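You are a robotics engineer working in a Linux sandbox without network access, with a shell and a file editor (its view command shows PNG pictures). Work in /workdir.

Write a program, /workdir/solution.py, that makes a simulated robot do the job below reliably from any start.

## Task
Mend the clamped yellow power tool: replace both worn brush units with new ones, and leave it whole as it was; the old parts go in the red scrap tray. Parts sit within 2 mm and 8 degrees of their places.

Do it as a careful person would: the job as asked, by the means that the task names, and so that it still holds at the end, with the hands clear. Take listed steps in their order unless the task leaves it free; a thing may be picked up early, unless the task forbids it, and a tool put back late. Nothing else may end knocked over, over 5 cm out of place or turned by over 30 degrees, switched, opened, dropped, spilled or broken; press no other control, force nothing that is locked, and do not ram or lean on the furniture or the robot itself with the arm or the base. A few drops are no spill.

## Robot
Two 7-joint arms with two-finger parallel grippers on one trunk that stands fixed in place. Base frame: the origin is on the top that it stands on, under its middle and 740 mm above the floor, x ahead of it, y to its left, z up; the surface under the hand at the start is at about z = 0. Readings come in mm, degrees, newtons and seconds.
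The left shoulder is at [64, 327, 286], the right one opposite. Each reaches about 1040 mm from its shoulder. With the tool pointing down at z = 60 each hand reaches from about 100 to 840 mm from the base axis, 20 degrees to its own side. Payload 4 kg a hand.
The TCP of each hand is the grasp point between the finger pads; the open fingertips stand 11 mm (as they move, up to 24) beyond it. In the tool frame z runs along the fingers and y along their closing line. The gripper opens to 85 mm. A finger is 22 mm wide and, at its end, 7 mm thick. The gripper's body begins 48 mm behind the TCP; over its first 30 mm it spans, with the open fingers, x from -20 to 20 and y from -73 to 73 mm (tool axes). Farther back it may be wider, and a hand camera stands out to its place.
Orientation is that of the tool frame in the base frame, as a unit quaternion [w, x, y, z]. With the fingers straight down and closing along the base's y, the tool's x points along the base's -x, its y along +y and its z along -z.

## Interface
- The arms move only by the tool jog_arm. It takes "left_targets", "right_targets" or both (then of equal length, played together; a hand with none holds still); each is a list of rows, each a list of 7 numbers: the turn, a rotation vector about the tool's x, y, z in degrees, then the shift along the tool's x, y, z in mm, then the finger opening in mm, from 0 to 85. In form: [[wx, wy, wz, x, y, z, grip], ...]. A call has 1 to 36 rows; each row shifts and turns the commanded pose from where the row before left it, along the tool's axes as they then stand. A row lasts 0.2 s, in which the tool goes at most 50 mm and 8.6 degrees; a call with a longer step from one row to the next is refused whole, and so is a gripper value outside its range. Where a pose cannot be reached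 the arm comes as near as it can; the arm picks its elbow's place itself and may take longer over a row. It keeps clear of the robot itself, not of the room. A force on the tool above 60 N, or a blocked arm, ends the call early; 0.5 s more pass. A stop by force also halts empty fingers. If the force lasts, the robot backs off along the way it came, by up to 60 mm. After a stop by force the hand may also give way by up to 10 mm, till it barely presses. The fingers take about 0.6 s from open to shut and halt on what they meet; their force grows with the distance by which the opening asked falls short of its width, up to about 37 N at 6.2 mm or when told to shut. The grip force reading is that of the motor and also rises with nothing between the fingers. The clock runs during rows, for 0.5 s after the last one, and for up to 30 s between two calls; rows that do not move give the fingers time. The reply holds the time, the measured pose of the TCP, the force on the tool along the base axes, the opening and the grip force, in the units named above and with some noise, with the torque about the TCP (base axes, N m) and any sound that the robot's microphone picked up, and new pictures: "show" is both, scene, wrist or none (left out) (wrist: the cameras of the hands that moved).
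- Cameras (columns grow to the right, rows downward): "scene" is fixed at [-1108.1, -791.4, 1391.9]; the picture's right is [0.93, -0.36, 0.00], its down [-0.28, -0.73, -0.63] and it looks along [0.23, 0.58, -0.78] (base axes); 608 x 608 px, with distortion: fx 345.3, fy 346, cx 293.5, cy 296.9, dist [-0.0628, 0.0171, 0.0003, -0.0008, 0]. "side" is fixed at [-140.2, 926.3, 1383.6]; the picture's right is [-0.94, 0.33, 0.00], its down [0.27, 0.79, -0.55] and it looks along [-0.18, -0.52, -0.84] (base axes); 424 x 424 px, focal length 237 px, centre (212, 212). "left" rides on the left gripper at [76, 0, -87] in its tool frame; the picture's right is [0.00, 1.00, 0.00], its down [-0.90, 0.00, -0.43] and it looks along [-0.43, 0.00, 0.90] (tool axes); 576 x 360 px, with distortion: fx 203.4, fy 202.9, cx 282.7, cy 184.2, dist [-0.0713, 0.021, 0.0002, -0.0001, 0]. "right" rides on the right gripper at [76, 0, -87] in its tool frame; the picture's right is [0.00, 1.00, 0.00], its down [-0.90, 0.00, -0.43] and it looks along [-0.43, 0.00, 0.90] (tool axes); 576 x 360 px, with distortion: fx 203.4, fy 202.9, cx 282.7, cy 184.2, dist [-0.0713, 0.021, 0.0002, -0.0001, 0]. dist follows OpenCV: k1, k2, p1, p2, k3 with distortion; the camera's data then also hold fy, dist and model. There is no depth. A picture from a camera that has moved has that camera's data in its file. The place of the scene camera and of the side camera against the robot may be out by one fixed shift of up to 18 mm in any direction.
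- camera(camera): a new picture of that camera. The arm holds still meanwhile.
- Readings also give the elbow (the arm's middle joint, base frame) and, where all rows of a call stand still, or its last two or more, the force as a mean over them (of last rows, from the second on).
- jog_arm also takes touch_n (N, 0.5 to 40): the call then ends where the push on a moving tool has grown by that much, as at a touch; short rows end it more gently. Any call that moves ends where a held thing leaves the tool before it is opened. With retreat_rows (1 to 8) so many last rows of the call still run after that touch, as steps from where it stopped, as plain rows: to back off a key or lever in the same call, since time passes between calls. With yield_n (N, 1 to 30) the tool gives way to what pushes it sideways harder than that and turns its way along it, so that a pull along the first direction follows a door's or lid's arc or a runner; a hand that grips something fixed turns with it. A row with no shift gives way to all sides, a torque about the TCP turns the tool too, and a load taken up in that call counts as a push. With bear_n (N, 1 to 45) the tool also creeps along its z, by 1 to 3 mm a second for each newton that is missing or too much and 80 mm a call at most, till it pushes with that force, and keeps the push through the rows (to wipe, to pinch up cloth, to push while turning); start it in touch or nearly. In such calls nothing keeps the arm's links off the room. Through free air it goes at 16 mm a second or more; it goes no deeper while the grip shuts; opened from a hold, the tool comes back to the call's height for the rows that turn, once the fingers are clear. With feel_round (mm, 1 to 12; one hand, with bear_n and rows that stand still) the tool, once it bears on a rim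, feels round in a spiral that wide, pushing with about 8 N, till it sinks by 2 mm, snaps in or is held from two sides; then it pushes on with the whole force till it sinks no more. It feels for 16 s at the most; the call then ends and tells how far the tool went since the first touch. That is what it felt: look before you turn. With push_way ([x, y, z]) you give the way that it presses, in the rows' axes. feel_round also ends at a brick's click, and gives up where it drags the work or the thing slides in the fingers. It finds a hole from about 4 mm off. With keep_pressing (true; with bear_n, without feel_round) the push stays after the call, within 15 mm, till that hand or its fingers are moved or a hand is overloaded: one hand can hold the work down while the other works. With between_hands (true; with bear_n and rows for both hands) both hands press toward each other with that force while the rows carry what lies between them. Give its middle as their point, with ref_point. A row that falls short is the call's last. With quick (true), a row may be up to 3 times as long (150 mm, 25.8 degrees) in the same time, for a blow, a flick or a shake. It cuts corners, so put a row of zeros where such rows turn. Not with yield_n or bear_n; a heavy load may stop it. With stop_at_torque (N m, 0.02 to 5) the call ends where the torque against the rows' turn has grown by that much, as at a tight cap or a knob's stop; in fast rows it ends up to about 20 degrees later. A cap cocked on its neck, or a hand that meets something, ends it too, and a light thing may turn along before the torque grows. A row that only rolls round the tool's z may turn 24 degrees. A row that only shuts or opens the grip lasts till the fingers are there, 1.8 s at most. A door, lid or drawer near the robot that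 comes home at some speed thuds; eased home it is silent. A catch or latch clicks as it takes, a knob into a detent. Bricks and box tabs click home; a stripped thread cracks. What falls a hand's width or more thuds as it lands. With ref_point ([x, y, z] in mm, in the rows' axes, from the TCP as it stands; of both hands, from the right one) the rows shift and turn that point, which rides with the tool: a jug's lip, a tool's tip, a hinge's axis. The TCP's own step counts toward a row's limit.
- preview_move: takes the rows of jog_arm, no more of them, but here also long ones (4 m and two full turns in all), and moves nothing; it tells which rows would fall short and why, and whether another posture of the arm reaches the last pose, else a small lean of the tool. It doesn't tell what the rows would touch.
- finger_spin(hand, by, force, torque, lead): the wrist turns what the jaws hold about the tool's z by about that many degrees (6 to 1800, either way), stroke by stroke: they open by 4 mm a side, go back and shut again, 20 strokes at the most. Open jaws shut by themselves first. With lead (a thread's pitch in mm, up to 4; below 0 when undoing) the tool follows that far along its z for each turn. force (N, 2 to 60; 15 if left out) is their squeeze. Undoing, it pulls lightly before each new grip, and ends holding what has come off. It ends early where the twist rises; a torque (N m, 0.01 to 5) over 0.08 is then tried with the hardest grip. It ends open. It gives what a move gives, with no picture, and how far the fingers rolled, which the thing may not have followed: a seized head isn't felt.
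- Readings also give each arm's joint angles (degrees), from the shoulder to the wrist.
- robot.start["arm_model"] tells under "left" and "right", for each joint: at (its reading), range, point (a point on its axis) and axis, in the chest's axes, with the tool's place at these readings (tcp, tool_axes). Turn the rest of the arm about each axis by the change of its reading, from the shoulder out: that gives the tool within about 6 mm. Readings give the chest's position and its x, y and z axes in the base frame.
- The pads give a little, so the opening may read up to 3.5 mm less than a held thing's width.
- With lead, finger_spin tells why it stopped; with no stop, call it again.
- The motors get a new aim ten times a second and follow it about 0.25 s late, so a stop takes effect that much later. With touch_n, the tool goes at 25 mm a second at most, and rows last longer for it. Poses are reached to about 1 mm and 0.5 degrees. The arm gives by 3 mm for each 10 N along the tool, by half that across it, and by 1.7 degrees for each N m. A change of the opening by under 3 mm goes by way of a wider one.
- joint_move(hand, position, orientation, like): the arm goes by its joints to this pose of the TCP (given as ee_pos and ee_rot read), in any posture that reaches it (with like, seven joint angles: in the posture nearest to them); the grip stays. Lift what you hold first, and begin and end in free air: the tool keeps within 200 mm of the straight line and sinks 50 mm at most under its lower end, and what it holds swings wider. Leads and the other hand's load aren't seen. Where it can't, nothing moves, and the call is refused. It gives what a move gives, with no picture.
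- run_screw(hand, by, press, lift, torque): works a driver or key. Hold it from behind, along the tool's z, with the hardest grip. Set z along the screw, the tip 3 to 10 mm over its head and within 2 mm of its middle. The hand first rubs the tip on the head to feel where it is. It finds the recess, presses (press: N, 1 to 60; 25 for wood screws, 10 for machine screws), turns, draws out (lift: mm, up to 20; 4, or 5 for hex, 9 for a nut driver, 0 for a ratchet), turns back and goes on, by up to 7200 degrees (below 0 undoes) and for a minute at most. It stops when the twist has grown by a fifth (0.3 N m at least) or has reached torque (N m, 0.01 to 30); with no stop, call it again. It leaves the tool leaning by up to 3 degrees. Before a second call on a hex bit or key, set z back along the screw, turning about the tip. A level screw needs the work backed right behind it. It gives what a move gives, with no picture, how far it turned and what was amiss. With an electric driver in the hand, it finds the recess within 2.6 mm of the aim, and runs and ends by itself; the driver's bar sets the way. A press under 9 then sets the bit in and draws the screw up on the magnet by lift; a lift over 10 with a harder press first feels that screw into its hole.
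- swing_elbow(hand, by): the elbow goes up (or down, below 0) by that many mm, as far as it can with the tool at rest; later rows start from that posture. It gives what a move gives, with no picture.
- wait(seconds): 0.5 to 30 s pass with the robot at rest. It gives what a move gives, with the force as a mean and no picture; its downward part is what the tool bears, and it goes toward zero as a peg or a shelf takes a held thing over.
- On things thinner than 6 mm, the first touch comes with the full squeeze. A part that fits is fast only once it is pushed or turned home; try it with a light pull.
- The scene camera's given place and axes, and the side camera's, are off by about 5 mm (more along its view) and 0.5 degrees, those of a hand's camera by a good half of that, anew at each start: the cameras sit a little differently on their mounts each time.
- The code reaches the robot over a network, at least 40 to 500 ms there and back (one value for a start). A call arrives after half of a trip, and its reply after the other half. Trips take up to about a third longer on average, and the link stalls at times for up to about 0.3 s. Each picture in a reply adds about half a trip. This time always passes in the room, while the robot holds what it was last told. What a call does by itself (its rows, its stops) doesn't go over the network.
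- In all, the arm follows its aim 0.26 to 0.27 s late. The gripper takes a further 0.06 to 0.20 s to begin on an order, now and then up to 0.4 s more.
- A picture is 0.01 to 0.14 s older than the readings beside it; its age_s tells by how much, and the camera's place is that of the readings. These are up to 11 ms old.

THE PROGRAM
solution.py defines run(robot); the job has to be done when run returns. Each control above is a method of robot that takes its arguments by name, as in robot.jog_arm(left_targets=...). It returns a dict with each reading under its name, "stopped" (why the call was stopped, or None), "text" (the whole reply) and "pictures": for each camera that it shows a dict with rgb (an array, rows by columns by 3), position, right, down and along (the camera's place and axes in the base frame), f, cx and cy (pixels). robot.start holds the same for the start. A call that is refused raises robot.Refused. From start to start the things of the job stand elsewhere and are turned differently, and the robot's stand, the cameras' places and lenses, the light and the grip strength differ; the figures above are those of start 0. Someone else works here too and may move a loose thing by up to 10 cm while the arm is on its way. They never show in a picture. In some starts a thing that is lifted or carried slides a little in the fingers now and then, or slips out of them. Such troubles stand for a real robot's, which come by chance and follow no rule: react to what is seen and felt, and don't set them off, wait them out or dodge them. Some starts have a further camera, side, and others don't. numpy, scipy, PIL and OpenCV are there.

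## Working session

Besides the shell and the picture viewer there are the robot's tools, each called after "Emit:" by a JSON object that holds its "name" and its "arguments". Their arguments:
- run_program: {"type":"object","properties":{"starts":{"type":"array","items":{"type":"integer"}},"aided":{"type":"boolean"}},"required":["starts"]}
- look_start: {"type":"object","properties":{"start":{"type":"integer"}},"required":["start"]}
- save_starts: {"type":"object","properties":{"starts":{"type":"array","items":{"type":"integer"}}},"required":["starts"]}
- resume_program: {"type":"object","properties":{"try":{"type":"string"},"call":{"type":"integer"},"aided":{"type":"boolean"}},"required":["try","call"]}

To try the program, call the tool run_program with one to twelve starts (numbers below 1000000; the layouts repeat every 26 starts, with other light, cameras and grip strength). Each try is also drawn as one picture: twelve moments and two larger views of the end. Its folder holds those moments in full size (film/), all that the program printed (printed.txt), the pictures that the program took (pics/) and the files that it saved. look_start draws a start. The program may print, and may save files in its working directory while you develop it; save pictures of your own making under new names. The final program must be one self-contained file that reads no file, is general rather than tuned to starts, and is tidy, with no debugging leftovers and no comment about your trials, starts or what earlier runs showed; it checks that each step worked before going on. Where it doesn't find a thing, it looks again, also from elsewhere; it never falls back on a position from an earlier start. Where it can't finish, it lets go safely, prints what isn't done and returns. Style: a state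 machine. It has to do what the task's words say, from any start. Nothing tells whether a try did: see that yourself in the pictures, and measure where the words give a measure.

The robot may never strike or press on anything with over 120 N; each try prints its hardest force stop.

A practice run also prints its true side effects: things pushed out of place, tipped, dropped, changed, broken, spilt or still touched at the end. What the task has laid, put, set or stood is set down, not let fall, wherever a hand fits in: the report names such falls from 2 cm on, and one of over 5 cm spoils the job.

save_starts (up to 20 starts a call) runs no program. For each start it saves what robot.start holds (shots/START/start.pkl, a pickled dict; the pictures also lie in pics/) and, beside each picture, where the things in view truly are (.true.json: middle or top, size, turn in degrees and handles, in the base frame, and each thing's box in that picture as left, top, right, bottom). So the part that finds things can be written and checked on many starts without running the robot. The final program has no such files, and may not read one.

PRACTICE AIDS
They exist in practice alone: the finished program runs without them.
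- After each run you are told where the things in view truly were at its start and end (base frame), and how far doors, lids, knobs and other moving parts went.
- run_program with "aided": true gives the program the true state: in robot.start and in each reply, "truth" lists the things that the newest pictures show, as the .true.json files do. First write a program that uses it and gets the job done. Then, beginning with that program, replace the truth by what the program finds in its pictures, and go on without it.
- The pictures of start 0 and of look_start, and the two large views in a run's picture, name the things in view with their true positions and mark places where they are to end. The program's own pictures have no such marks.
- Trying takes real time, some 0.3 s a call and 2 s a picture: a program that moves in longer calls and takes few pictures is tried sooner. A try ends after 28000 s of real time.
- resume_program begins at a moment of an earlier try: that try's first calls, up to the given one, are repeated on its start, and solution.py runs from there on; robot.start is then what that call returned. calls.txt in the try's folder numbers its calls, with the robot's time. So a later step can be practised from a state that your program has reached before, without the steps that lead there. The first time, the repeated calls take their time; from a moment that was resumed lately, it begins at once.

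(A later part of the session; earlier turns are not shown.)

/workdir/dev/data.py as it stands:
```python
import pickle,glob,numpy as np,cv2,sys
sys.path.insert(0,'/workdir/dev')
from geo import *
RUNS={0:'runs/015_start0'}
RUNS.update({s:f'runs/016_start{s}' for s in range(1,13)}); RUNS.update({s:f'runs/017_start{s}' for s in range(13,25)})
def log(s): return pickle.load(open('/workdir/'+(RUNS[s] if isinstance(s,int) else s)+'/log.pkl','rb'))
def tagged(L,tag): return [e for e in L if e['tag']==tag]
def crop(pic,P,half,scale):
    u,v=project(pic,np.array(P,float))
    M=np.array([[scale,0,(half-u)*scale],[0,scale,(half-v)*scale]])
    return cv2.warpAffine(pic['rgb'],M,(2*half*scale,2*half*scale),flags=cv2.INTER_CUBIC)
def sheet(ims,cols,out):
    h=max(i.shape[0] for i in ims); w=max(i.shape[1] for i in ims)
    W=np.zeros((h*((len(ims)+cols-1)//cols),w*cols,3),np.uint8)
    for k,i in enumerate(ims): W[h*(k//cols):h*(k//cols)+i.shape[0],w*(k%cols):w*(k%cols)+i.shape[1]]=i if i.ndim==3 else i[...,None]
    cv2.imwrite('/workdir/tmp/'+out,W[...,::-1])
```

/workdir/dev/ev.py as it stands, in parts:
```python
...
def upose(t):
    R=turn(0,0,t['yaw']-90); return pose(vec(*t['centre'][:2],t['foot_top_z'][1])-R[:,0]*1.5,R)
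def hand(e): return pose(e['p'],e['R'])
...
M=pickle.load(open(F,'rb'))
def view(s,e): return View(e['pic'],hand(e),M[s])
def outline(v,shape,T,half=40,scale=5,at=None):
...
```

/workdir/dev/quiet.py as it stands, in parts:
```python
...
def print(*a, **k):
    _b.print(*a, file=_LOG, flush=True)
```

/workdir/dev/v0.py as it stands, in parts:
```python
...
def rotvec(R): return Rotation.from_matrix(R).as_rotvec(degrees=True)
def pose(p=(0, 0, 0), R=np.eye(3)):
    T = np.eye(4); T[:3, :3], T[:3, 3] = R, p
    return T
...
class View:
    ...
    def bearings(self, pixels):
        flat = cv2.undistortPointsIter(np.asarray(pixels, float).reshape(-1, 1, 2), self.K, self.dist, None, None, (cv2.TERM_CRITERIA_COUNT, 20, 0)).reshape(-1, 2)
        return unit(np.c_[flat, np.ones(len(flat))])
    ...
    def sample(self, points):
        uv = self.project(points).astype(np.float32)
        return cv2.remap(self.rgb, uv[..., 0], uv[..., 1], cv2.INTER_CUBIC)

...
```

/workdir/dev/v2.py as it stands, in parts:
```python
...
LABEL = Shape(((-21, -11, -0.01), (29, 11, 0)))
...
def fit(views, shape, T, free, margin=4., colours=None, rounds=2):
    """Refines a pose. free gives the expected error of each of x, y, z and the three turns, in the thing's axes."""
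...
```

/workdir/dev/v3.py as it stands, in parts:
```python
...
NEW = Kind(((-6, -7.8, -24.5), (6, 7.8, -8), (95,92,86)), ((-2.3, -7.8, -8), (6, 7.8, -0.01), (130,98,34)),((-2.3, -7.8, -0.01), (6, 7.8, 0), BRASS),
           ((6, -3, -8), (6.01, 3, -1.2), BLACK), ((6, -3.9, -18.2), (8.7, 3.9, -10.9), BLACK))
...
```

View /workdir/tmp/m0.png

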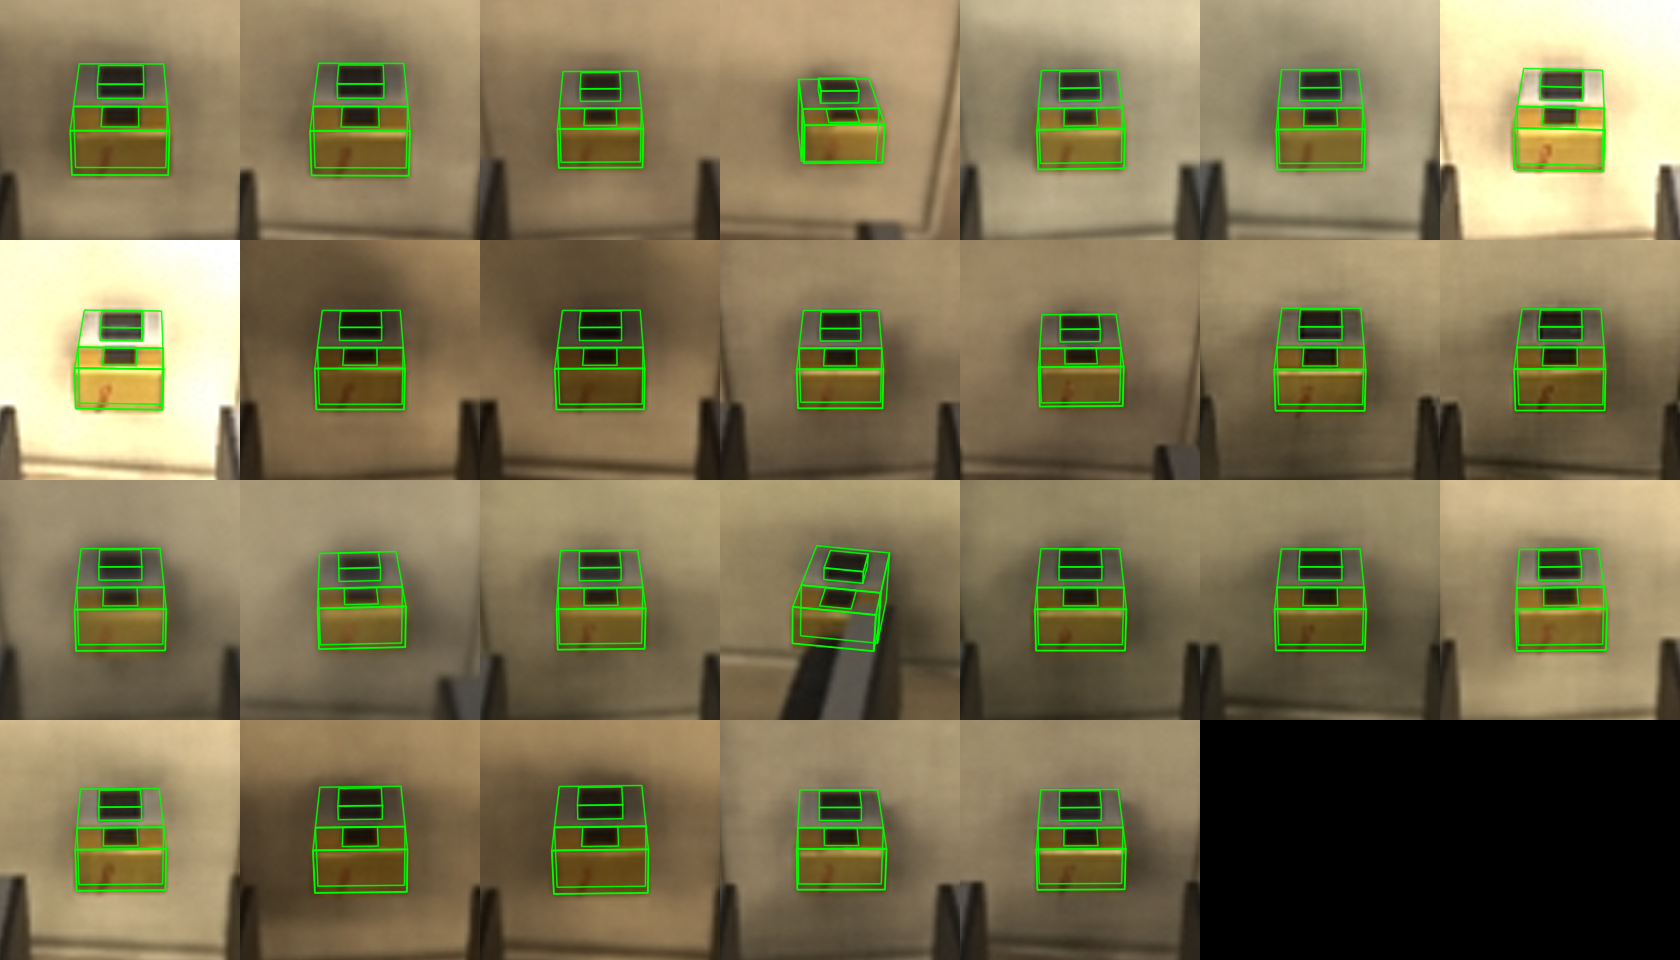

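```bash
cd /workdir/dev; cat > c11.py <<'E'
from ev import *
from v3 import *
ims=[]
def d(T): 
    return '(%5.1f %5.1f %4.1f)'%(T[0,3],T[2,3],rotvec(np.diag([1,-1,-1.])@T[:3,:3])[1])
for s in range(int(sys.argv[1]),25,2):
    L=log(s)
    for k,(near,gr,ov) in enumerate(zip(tagged(L,'new_near'),tagged(L,'new_gripped'),tagged(L,'new_over'))):
        t=min([t for t in near['truth'] if 'new brush' in t['name']],key=lambda t:np.linalg.norm(vec(*t['centre'])-near['p'])); U=upose(t)
        v=view(s,near); t0=time.time()
        T1,q=fit([v],NEW,U@pose((0,0,-0.5)),(3,3,0,0,0,10),3)
        H=inv(hand(gr))@T1; H=pose((H[0,3],0,H[2,3]),np.diag([1,-1,-1.]))
        o=[]
        for e in (gr,*tagged(L,'new_held')[2*k:2*k+2],ov):
            v=View(e['pic'],np.eye(4),M[s])
            T,q=fit([v],NEW,H,(1,0,3,0,5,0),float(sys.argv[2]),rounds=3)
            o.append(d(T)+'q%.2f'%q)
            if s in (2,3,6,12,15) and e is not gr: ims.append(outline(v,NEW,T,24,5,at=H[:3,3]+(4,0,8)))
        print(s,d(H),'|',*o,flush=True)
sheet(ims,6,'m%s.png'%sys.argv[1])
E
export OMP_NUM_THREADS=1 OPENBLAS_NUM_THREADS=1; python c11.py 0 -1.5 > ../tmp/a.txt & python c11.py 1 -1.5 > ../tmp/b.txt; wait; cat ../tmp/a.txt ../tmp/b.txt | sort -n -s
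```

```text
0 (  2.5  16.7  0.0) | (  4.1  14.4 -2.2)q0.87 (  4.1  14.4 -0.7)q0.89 (  4.2  14.3 -1.2)q0.86 (  5.6  12.3 -0.6)q0.78
0 (  2.5  16.6  0.0) | (  4.9  12.9  0.7)q0.85 (  5.4  12.3  1.0)q0.88 (  0.5  19.8 -2.9)q0.76 (  1.1  18.4  0.9)q0.65
1 (  1.8  17.4  0.0) | (  3.8  13.8 -0.9)q0.84 (  2.4  16.1 -1.0)q0.89 (  5.6  11.0  0.1)q0.84 (  6.5   9.6  0.6)q0.77
1 (  2.0  16.7  0.0) | (  3.5  14.1 -1.4)q0.84 (  3.4  14.4 -1.2)q0.88 (  0.6  18.7 -3.2)q0.80 ( -0.5  20.3 -3.5)q0.77
2 (  3.2  15.8  0.0) | (  7.8   7.9 -1.0)q0.78 (  5.7  11.2  0.7)q0.85 (  6.1  10.5  1.6)q0.83 (  9.1   6.0  1.5)q0.78
2 (  2.9  15.6  0.0) | (  3.5  13.4 -0.7)q0.84 (  4.5  11.9  0.4)q0.87 (  0.1  18.8 -2.5)q0.83 (  1.3  17.0 -1.0)q0.74
3 (  3.2  17.0  0.0) | (  3.5  16.1 -0.9)q0.81 (  5.9  14.5  0.1)q0.86 (  7.1  12.6 -0.9)q0.83 (  7.5  12.0 -0.7)q0.77
3 (  2.1  16.0  0.0) | (  3.8  12.6 -1.3)q0.84 (  3.8  12.6 -0.6)q0.87 ( -0.1  18.5 -4.4)q0.80 (  0.0  18.3 -3.2)q0.75
4 (  2.7  16.9  0.0) | (  5.4  12.9 -0.7)q0.85 (  3.8  15.2 -0.9)q0.89 (  5.3  12.8 -2.3)q0.84 (  6.2  11.5 -1.5)q0.79
4 (  2.6  16.4  0.0) | (  5.1  11.4 -0.1)q0.86 (  5.2  11.2  1.0)q0.89 (  1.4  18.8 -3.4)q0.86 (  3.0  16.1  0.2)q0.80
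5 (  2.7  16.5  0.0) | (  4.4  13.0 -1.1)q0.82 (  4.1  13.5 -0.1)q0.87 (  6.4  10.0  1.2)q0.84 (  6.8   9.4  1.3)q0.80
5 (  2.6  16.4  0.0) | (  3.7  14.7 -1.0)q0.86 (  3.9  14.4  0.0)q0.88 (  0.8  19.3 -2.7)q0.80 (  0.6  19.5 -3.6)q0.72
6 (  2.4  15.8  0.0) | (  3.6  13.8 -0.9)q0.86 (  2.3  15.8 -1.2)q0.90 (  2.2  16.0 -1.6)q0.89 (  2.0  16.3 -2.0)q0.86
6 (  2.8  15.8  0.0) | (  1.8  16.6 -2.1)q0.84 (  1.8  16.6 -1.3)q0.88 (  1.0  18.2 -1.9)q0.85 (  1.7  17.3 -1.5)q0.76
7 (  1.8  16.5  0.0) | (  3.3  13.7 -1.5)q0.84 (  2.8  14.4 -0.6)q0.85 (  2.4  15.0 -1.8)q0.85 (  4.7  11.6 -0.6)q0.80
7 (  3.3  16.9  0.0) | (  7.2  10.4  0.4)q0.83 (  5.8  12.4  0.7)q0.85 (  2.7  17.4 -2.6)q0.75 (  1.1  20.3 -4.8)q0.72
8 (  2.1  16.6  0.0) | (  4.3  13.0 -0.9)q0.80 (  3.5  14.4  0.3)q0.85 (  2.1  17.8 -3.5)q0.87 (  2.3  17.7 -3.3)q0.84
8 (  3.6  16.8  0.0) | (  4.8  13.5 -1.2)q0.77 (  4.3  14.5 -2.8)q0.83 (  2.2  18.1 -2.5)q0.73 ( -5.1  28.7  1.0)q0.64
9 (  3.2  16.4  0.0) | (  7.4   9.8  0.5)q0.77 (  7.0  10.4  0.9)q0.80 (  5.6  13.5 -0.5)q0.85 (  5.8  13.1 -0.7)q0.82
9 (  2.6  16.0  0.0) | (  6.5  10.2  1.0)q0.78 (  6.0  11.0  0.4)q0.82 (  2.1  16.6 -1.4)q0.71 (  1.3  17.7  0.4)q0.67
10 (  2.8  16.9  0.0) | (  5.7  12.2 -1.1)q0.80 (  5.3  12.7 -0.4)q0.83 (  4.7  13.7 -1.0)q0.86 (  7.6   9.4 -0.2)q0.80
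10 (  2.2  16.3  0.0) | (  3.5  13.5 -2.2)q0.83 (  3.3  13.9 -1.3)q0.86 (  1.0  17.3 -2.8)q0.80 (  0.7  17.7 -2.7)q0.76
11 (  2.3  16.9  0.0) | (  5.8  11.5 -0.5)q0.86 (  5.4  12.1  0.5)q0.88 (  7.6   8.6 -0.4)q0.81 (  7.1   9.5 -2.7)q0.73
11 (  3.1  15.6  0.0) | (  4.5  12.6 -0.8)q0.89 (  4.7  12.4 -0.1)q0.91 (  2.5  16.1 -1.5)q0.74 (  2.5  16.1 -1.8)q0.69
12 (  2.2  16.1  0.0) | (  2.7  13.4 -1.3)q0.75 (  2.3  14.0 -2.9)q0.78 (  1.2  17.1 -6.1)q0.77 (  1.4  16.8 -5.6)q0.75
12 (  2.1  16.3  0.0) | (  2.9  15.1 -1.3)q0.86 (  2.9  15.2 -1.2)q0.83 (  0.2  19.2 -2.1)q0.74 ( -1.8  22.4 -4.9)q0.72
13 (  1.7  16.6  0.0) | (  2.3  14.7 -0.5)q0.89 (  2.0  15.2  0.0)q0.91 (  2.8  13.9 -0.2)q0.91 (  2.8  14.0 -0.5)q0.86
13 (  2.3  16.5  0.0) | (  3.7  13.7 -0.9)q0.86 (  3.6  13.8 -1.0)q0.88 (  0.3  18.9 -3.5)q0.75 ( -0.2  19.7 -4.0)q0.75
14 (  2.2  16.6  0.0) | ( 14.3  -3.6  6.2)q0.63 (  7.7   6.4  2.6)q0.72 (  3.8  12.5  0.7)q0.82 (  7.5   7.6 -0.5)q0.78
14 (  1.2  16.4  0.0) | ( 10.0   2.0  4.4)q0.74 (  7.1   6.5  2.5)q0.81 ( -0.1  17.6 -0.8)q0.82 ( -1.7  19.1  7.8)q0.72
15 (  3.0  16.7  0.0) | (  5.5  12.4 -0.3)q0.83 (  6.1  11.5  0.6)q0.86 (  4.2  14.4 -2.2)q0.87 (  5.0  13.2 -2.1)q0.83
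15 (  3.5  17.0  0.0) | (  6.1  13.0 -1.2)q0.84 (  4.8  15.1 -0.2)q0.87 (  2.5  18.3 -2.9)q0.69 (  2.1  18.8 -1.3)q0.64
16 (  3.0  16.5  0.0) | (  8.6   7.2  1.4)q0.82 (  6.6  10.3  1.0)q0.85 (  7.4   9.0  0.8)q0.83 (  8.1   7.8  1.5)q0.74
17 (  2.2  16.4  0.0) | (  2.7  14.8 -1.8)q0.84 (  3.5  13.7 -0.2)q0.88 (  2.4  15.3 -1.7)q0.90 (  3.6  13.4 -1.1)q0.87
17 (  1.6  15.7  0.0) | (  3.3  12.7 -0.4)q0.87 (  3.5  12.6  0.3)q0.89 ( -0.5  18.3 -2.7)q0.84 ( -0.7  18.7 -2.8)q0.80
18 (  2.5  16.0  0.0) | (  5.2  11.5 -0.8)q0.81 (  5.2  11.4  0.6)q0.84 (  4.0  13.2 -0.6)q0.84 (  4.9  12.0 -0.3)q0.81
18 (  2.1  17.0  0.0) | (  6.7   8.9  1.1)q0.81 (  5.2  11.2  0.6)q0.85 ( -0.0  19.4 -2.6)q0.74 (  0.0  19.2 -0.3)q0.66
19 (  1.4  16.2  0.0) | (  3.6  12.6 -1.4)q0.83 (  2.2  14.7  0.3)q0.87 (  2.7  14.2  0.9)q0.84 (  3.8  12.4  2.2)q0.82
19 (  2.4  15.7  0.0) | (  5.5  11.0 -0.1)q0.84 (  5.6  10.7  0.7)q0.88 (  0.3  19.7 -3.4)q0.79 (  0.7  18.9 -1.5)q0.77
20 (  2.5  16.5  0.0) | (  4.3  12.7 -1.1)q0.82 (  4.0  13.1 -0.2)q0.85 (  4.5  12.4 -0.5)q0.80 (  6.7   8.8  1.3)q0.76
20 (  1.8  16.0  0.0) | (  3.1  12.5 -0.8)q0.83 (  3.4  12.1 -0.3)q0.85 ( -1.6  20.1 -4.1)q0.86 ( -1.7  20.4 -4.7)q0.86
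21 (  2.5  16.5  0.0) | (  2.8  14.7 -2.6)q0.78 (  3.0  14.2 -1.1)q0.78 (  2.5  15.9  0.9)q0.74 (  2.4  15.5 -4.0)q0.76
22 (  3.2  16.3  0.0) | (  4.2  14.0 -0.6)q0.87 (  2.8  16.2 -1.0)q0.91 (  3.4  15.3 -1.7)q0.85 (  3.3  15.6 -1.7)q0.79
22 (  3.6  15.8  0.0) | (  4.8  14.1 -0.9)q0.89 (  4.6  14.4  0.7)q0.91 (  1.5  19.1 -2.8)q0.67 (  2.3  17.9 -1.0)q0.60
23 (  2.5  16.3  0.0) | (  2.0  15.8 -2.5)q0.79 (  2.2  15.5 -1.8)q0.83 ( -0.8  20.0 -4.2)q0.82 (  2.2  15.5 -2.7)q0.79
23 (  2.6  16.8  0.0) | (  1.0  18.9 -2.8)q0.82 (  2.0  17.3 -1.5)q0.81 ( -0.8  21.5 -4.2)q0.80 ( -1.0  21.8 -5.7)q0.81
24 (  2.3  16.3  0.0) | (  5.5  10.4 -0.6)q0.76 (  5.9   9.8  0.5)q0.81 (  4.1  12.7 -0.9)q0.85 (  4.6  11.9 -0.5)q0.81
24 (  1.6  16.5  0.0) | (  3.4  13.1 -1.2)q0.81 (  2.6  14.3 -0.1)q0.85 ( -1.1  20.1 -4.8)q0.84 ( -0.7  19.8 -4.7)q0.81
```

View /workdir/tmp/m0.png

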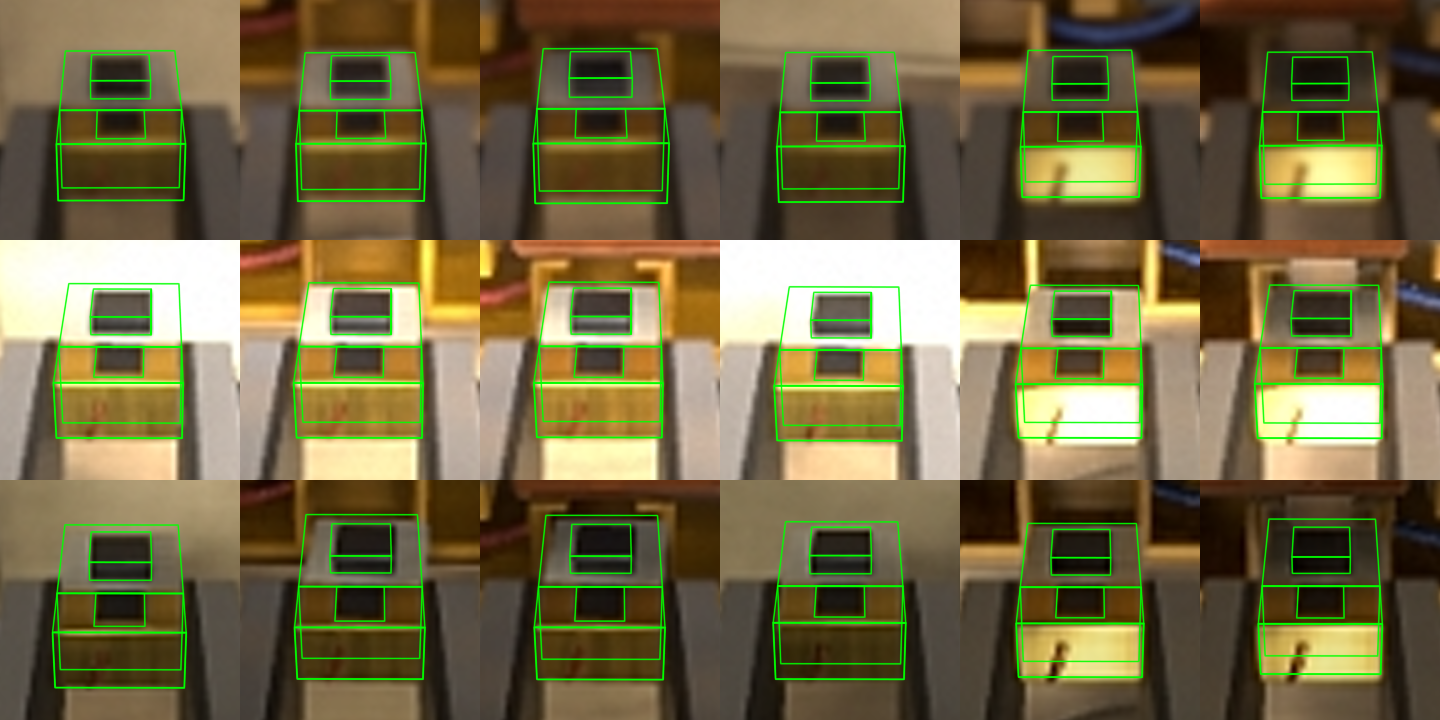

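```bash
cd /workdir/dev; cat > c12.py <<'E'
from ev import *
for s in range(25):
    L=log(s); prev=None
    for e in L:
        if e['squeeze']<10: prev=None; continue
        name='cover' if 'cover' in e['tag'] else 'worn' if 'worn' in e['tag'] else 'new brush'
        ts=[t for t in e['truth'] if name in t['name'] and 'centre' in t]
        if not ts: continue
        t=min(ts,key=lambda t:np.linalg.norm(vec(*t['centre'])-e['p']))
        rel=e['R'].T@(vec(*t['centre'])-e['p'])
        if name=='cover':
            v=View(e['pic'],np.eye(4),M[s])
            T,q=fit([v],LABEL,pose((rel[0],0,rel[2]-14.4),np.diag([1,-1,-1.])),(5,5,5,5,5,5),5,vec((1,),(0,),(-1,)),3)
            cur=np.r_[T[:3,3],rotvec(T[:3,:3]@np.diag([1,-1,-1.]))]
            if prev is not None and np.abs(cur-prev)[[0,2,4]].max()>0.8: print(s,e['tag'],prev,'->',cur,'open',e['opening'],t['tilt'],'q%.2f'%q)
        else:
            cur=np.r_[rel,t['tilt']]
            if prev is not None and (np.abs(cur-prev)[:3].max()>1.6 or (abs(cur[3]-prev[3])>1 and name!='worn')): print(s,e['tag'],prev,'->',cur,'open',e['opening'])
        prev=cur
E
python c12.py
```

```text
0 cover_held2 [ 1.95  0.11 -3.91  0.45  0.27  0.47] -> [ 1.68  0.06 -1.05  0.86  1.24  0.36] open 57.3 1 q0.92
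2 new_in [ 4.1   0.22 27.    1.  ] -> [ 2.51 -0.35 26.9   5.  ] open 16.2
3 new_held [ 4.25 -0.55 28.51  1.  ] -> [ 4.54 -0.06 31.61  0.  ] open 16.3
3 new_held [ 4.54 -0.06 31.61  0.  ] -> [ 4.56  0.45 30.99  4.  ] open 16.3
3 new_in [ 4.56  0.42 30.79  4.  ] -> [ 5.2  -0.48 31.2   1.  ] open 16.3
4 cover_held2 [ 1.13  0.07 -5.12  0.13  0.29 -0.08] -> [1.29 1.62 1.14 5.32 0.38 0.1 ] open 57.5 5 q0.96
6 new_in [ 3.41 -0.61 27.58  0.  ] -> [ 3.27 -0.07 27.16  3.  ] open 15.9
9 cover_held [ 0.81 -0.1  -3.44  1.25  0.33  0.45] -> [ 0.73 -0.02  0.07  0.44  0.2   0.19] open 57.7 0 q0.92
9 new_in [ 4.74  0.26 29.61  1.  ] -> [ 4.64 -0.27 28.68  3.  ] open 16.0
12 new_held [ 2.84  0.22 27.51  0.  ] -> [ 3.7   0.51 28.8   5.  ] open 16.2
12 new_in [ 3.4  -0.12 28.6   5.  ] -> [ 4.11 -0.32 27.88  2.  ] open 15.7
12 cover_held2 [ 2.15  0.01 -4.71  0.29  0.33  0.17] -> [ 2.26  0.53 -2.98  2.49  0.63  0.31] open 57.6 1 q0.93
15 new_held [ 4.45  0.17 28.61  0.  ] -> [ 4.96 -0.1  28.49  2.  ] open 16.0
15 new_in [ 4.38  0.39 27.84  2.  ] -> [ 4.23 -0.26 27.73  0.  ] open 16.0
21 worn_held [ 3.14 -0.06 29.41  2.  ] -> [ 3.64  2.   28.78 20.  ] open 16.0
```

```bash
cd /workdir/dev; cat > c13.py <<'E'
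from ev import *
s=1; L=log(s)
vs=[view(s,e) for e in L if e['squeeze']<10]
sift=cv2.SIFT_create(contrastThreshold=0.01,enable_precise_upscale=True)
F=[]
for v in vs[:14]+vs[-6:]:
    g=cv2.cvtColor(v.rgb,cv2.COLOR_RGB2GRAY); m=np.zeros_like(g); m[4:230]=255
    k,d=sift.detectAndCompute(g,m); F.append((v,v.bearings([x.pt for x in k])@v.T[:3,:3].T,d))
P=[];C=[]
for (a,ra,da),(b,rb,db) in itertools.combinations(F,2):
    if np.linalg.norm(a.eye-b.eye)<30: continue
    for m,n in cv2.BFMatcher().knnMatch(da,db,k=2):
        if m.distance<0.75*n.distance:
            u,w=ra[m.queryIdx],rb[m.trainIdx]
            if u@w>0.99: continue
            t=np.linalg.lstsq(np.c_[u,-w],b.eye-a.eye,rcond=None)[0]
            p,q=a.eye+u*t[0],b.eye+w*t[1]
            if np.linalg.norm(p-q)<0.5 and t.min()>0: P.append((p+q)/2)
P=np.array(P); print(len(P))
im=np.full((900,1800,3),255,np.uint8)
for p in P:
    col=tuple(int(c) for c in cv2.applyColorMap(np.uint8([[np.clip(p[2]*1.8,0,255)]]),cv2.COLORMAP_JET)[0,0][::-1])
    cv2.circle(im,(int(450-p[1]*1.2),int(750-p[0]*1.2)),2,col,-1)
    if 70<p[0]<235: cv2.circle(im,(int(1100+p[1]*2),int(800-p[2]*4)),2,col,-1)
for z in range(0,180,20): cv2.line(im,(900,800-4*z),(1800,800-4*z),(200,200,200)); cv2.putText(im,str(z),(900,800-4*z),0,.5,(0,0,0))
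for y in range(-100,350,50): cv2.line(im,(1100+2*y,100),(1100+2*y,820),(200,200,200)); cv2.putText(im,str(y),(1100+2*y,840),0,.5,(0,0,0))
for y in range(-300,400,100): cv2.line(im,(int(450-y*1.2),0),(int(450-y*1.2),900),(200,200,200)); cv2.putText(im,str(y),(int(450-y*1.2),890),0,.5,(0,0,0))
for x in range(-100,600,100): cv2.line(im,(0,int(750-x*1.2)),(890,int(750-x*1.2)),(200,200,200)); cv2.putText(im,str(x),(0,int(750-x*1.2)),0,.5,(0,0,0))
cv2.imwrite('/workdir/tmp/m1.png',im[...,::-1])
ims=[]
for e,z in ((L[0],125),(L[0],8),(L[5],125),(L[5],8)):
    v=view(s,e); g=np.mgrid[330:-110:-0.5,40:260:0.5].transpose(1,2,0)[...,::-1]
    im=v.sample(np.concatenate([g,0*g[...,:1]+z],-1)); im[60::100,::3]=(255,0,0); im[::3,20::100]=(255,0,0); ims.append(im)
sheet(ims,4,'m2.png')
E
python c13.py
```

```text
4566
```

View /workdir/tmp/m1.png

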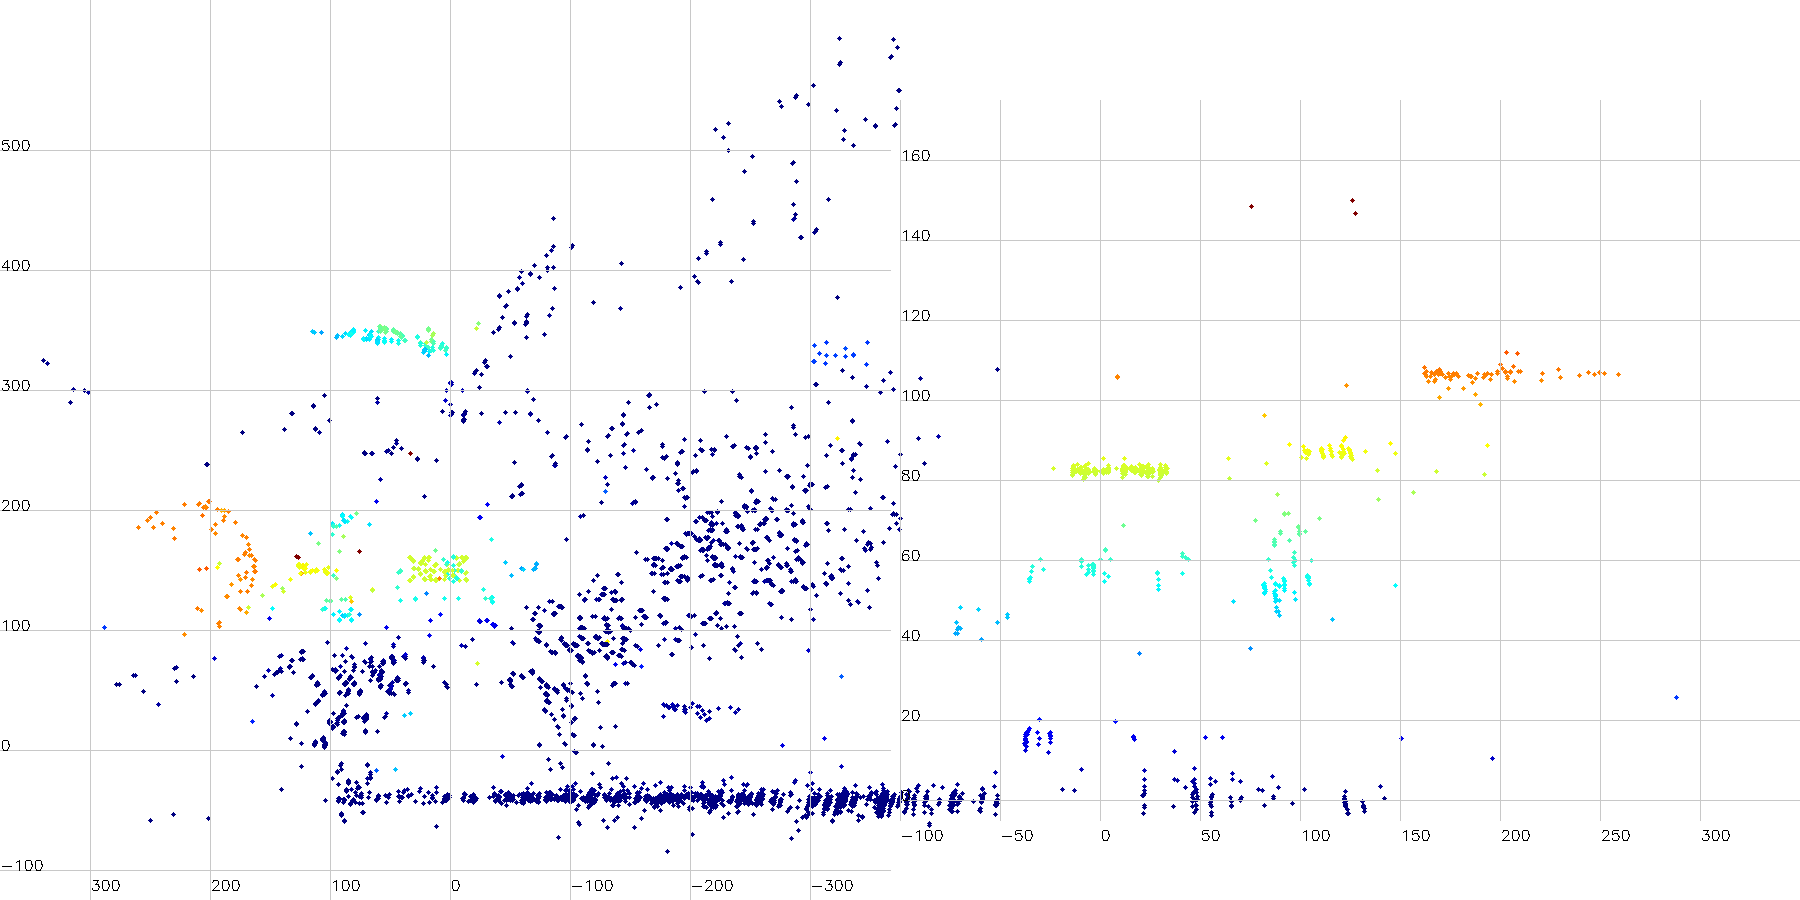

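View /workdir/tmp/m2.png

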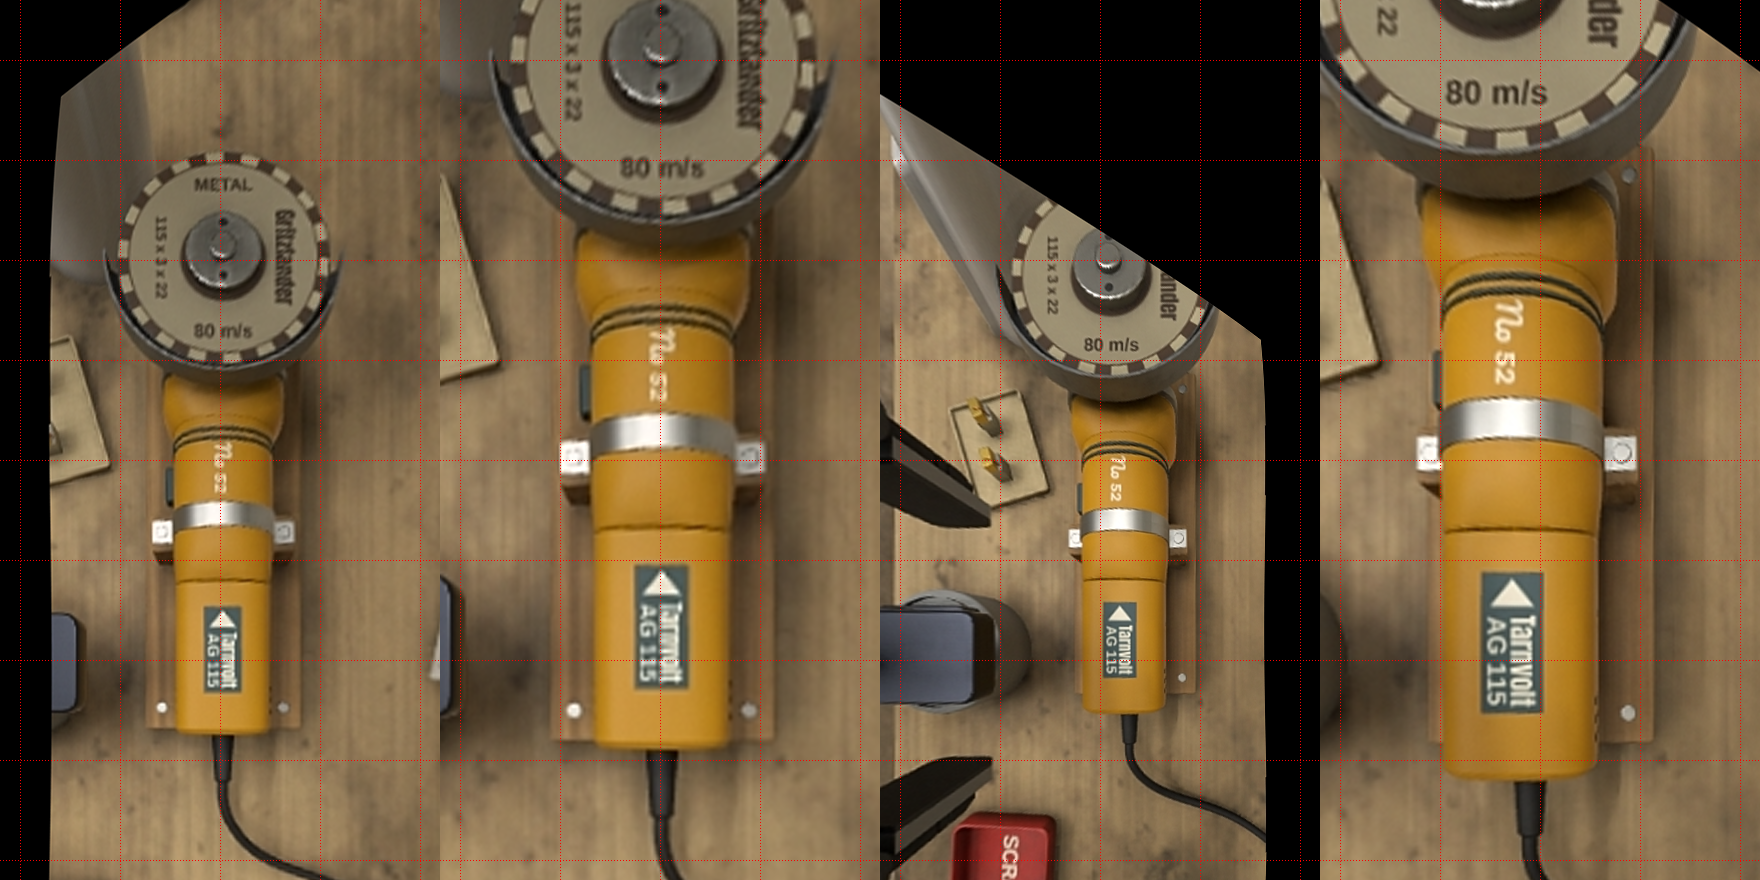

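```bash
cd /workdir/dev; cat > c14.py <<'E'
from ev import *
ims=[]
for s in (1,2,6,8,13,14,18):
    L=log(s)
    for e in (*tagged(L,'open'),*tagged(L,'empty'),*tagged(L,'new_done'),*tagged(L,'both_in')):
        v=view(s,e); g=np.mgrid[42:-8:-0.25,114:188:0.25].transpose(1,2,0)[...,::-1]
        im=v.sample(np.concatenate([g,0*g[...,:1]+71],-1))
        for x0,x1 in ((163.5,171.8),(130.2,138.5)):
            cv2.rectangle(im,(int((x0-114)*4),int((42-24.8)*4)),(int((x1-114)*4),int((42-9.2)*4)),(0,255,0))
        ims.append(im)
sheet(ims,6,'m1.png')
E
python c14.py
```

```text
(no output)
```

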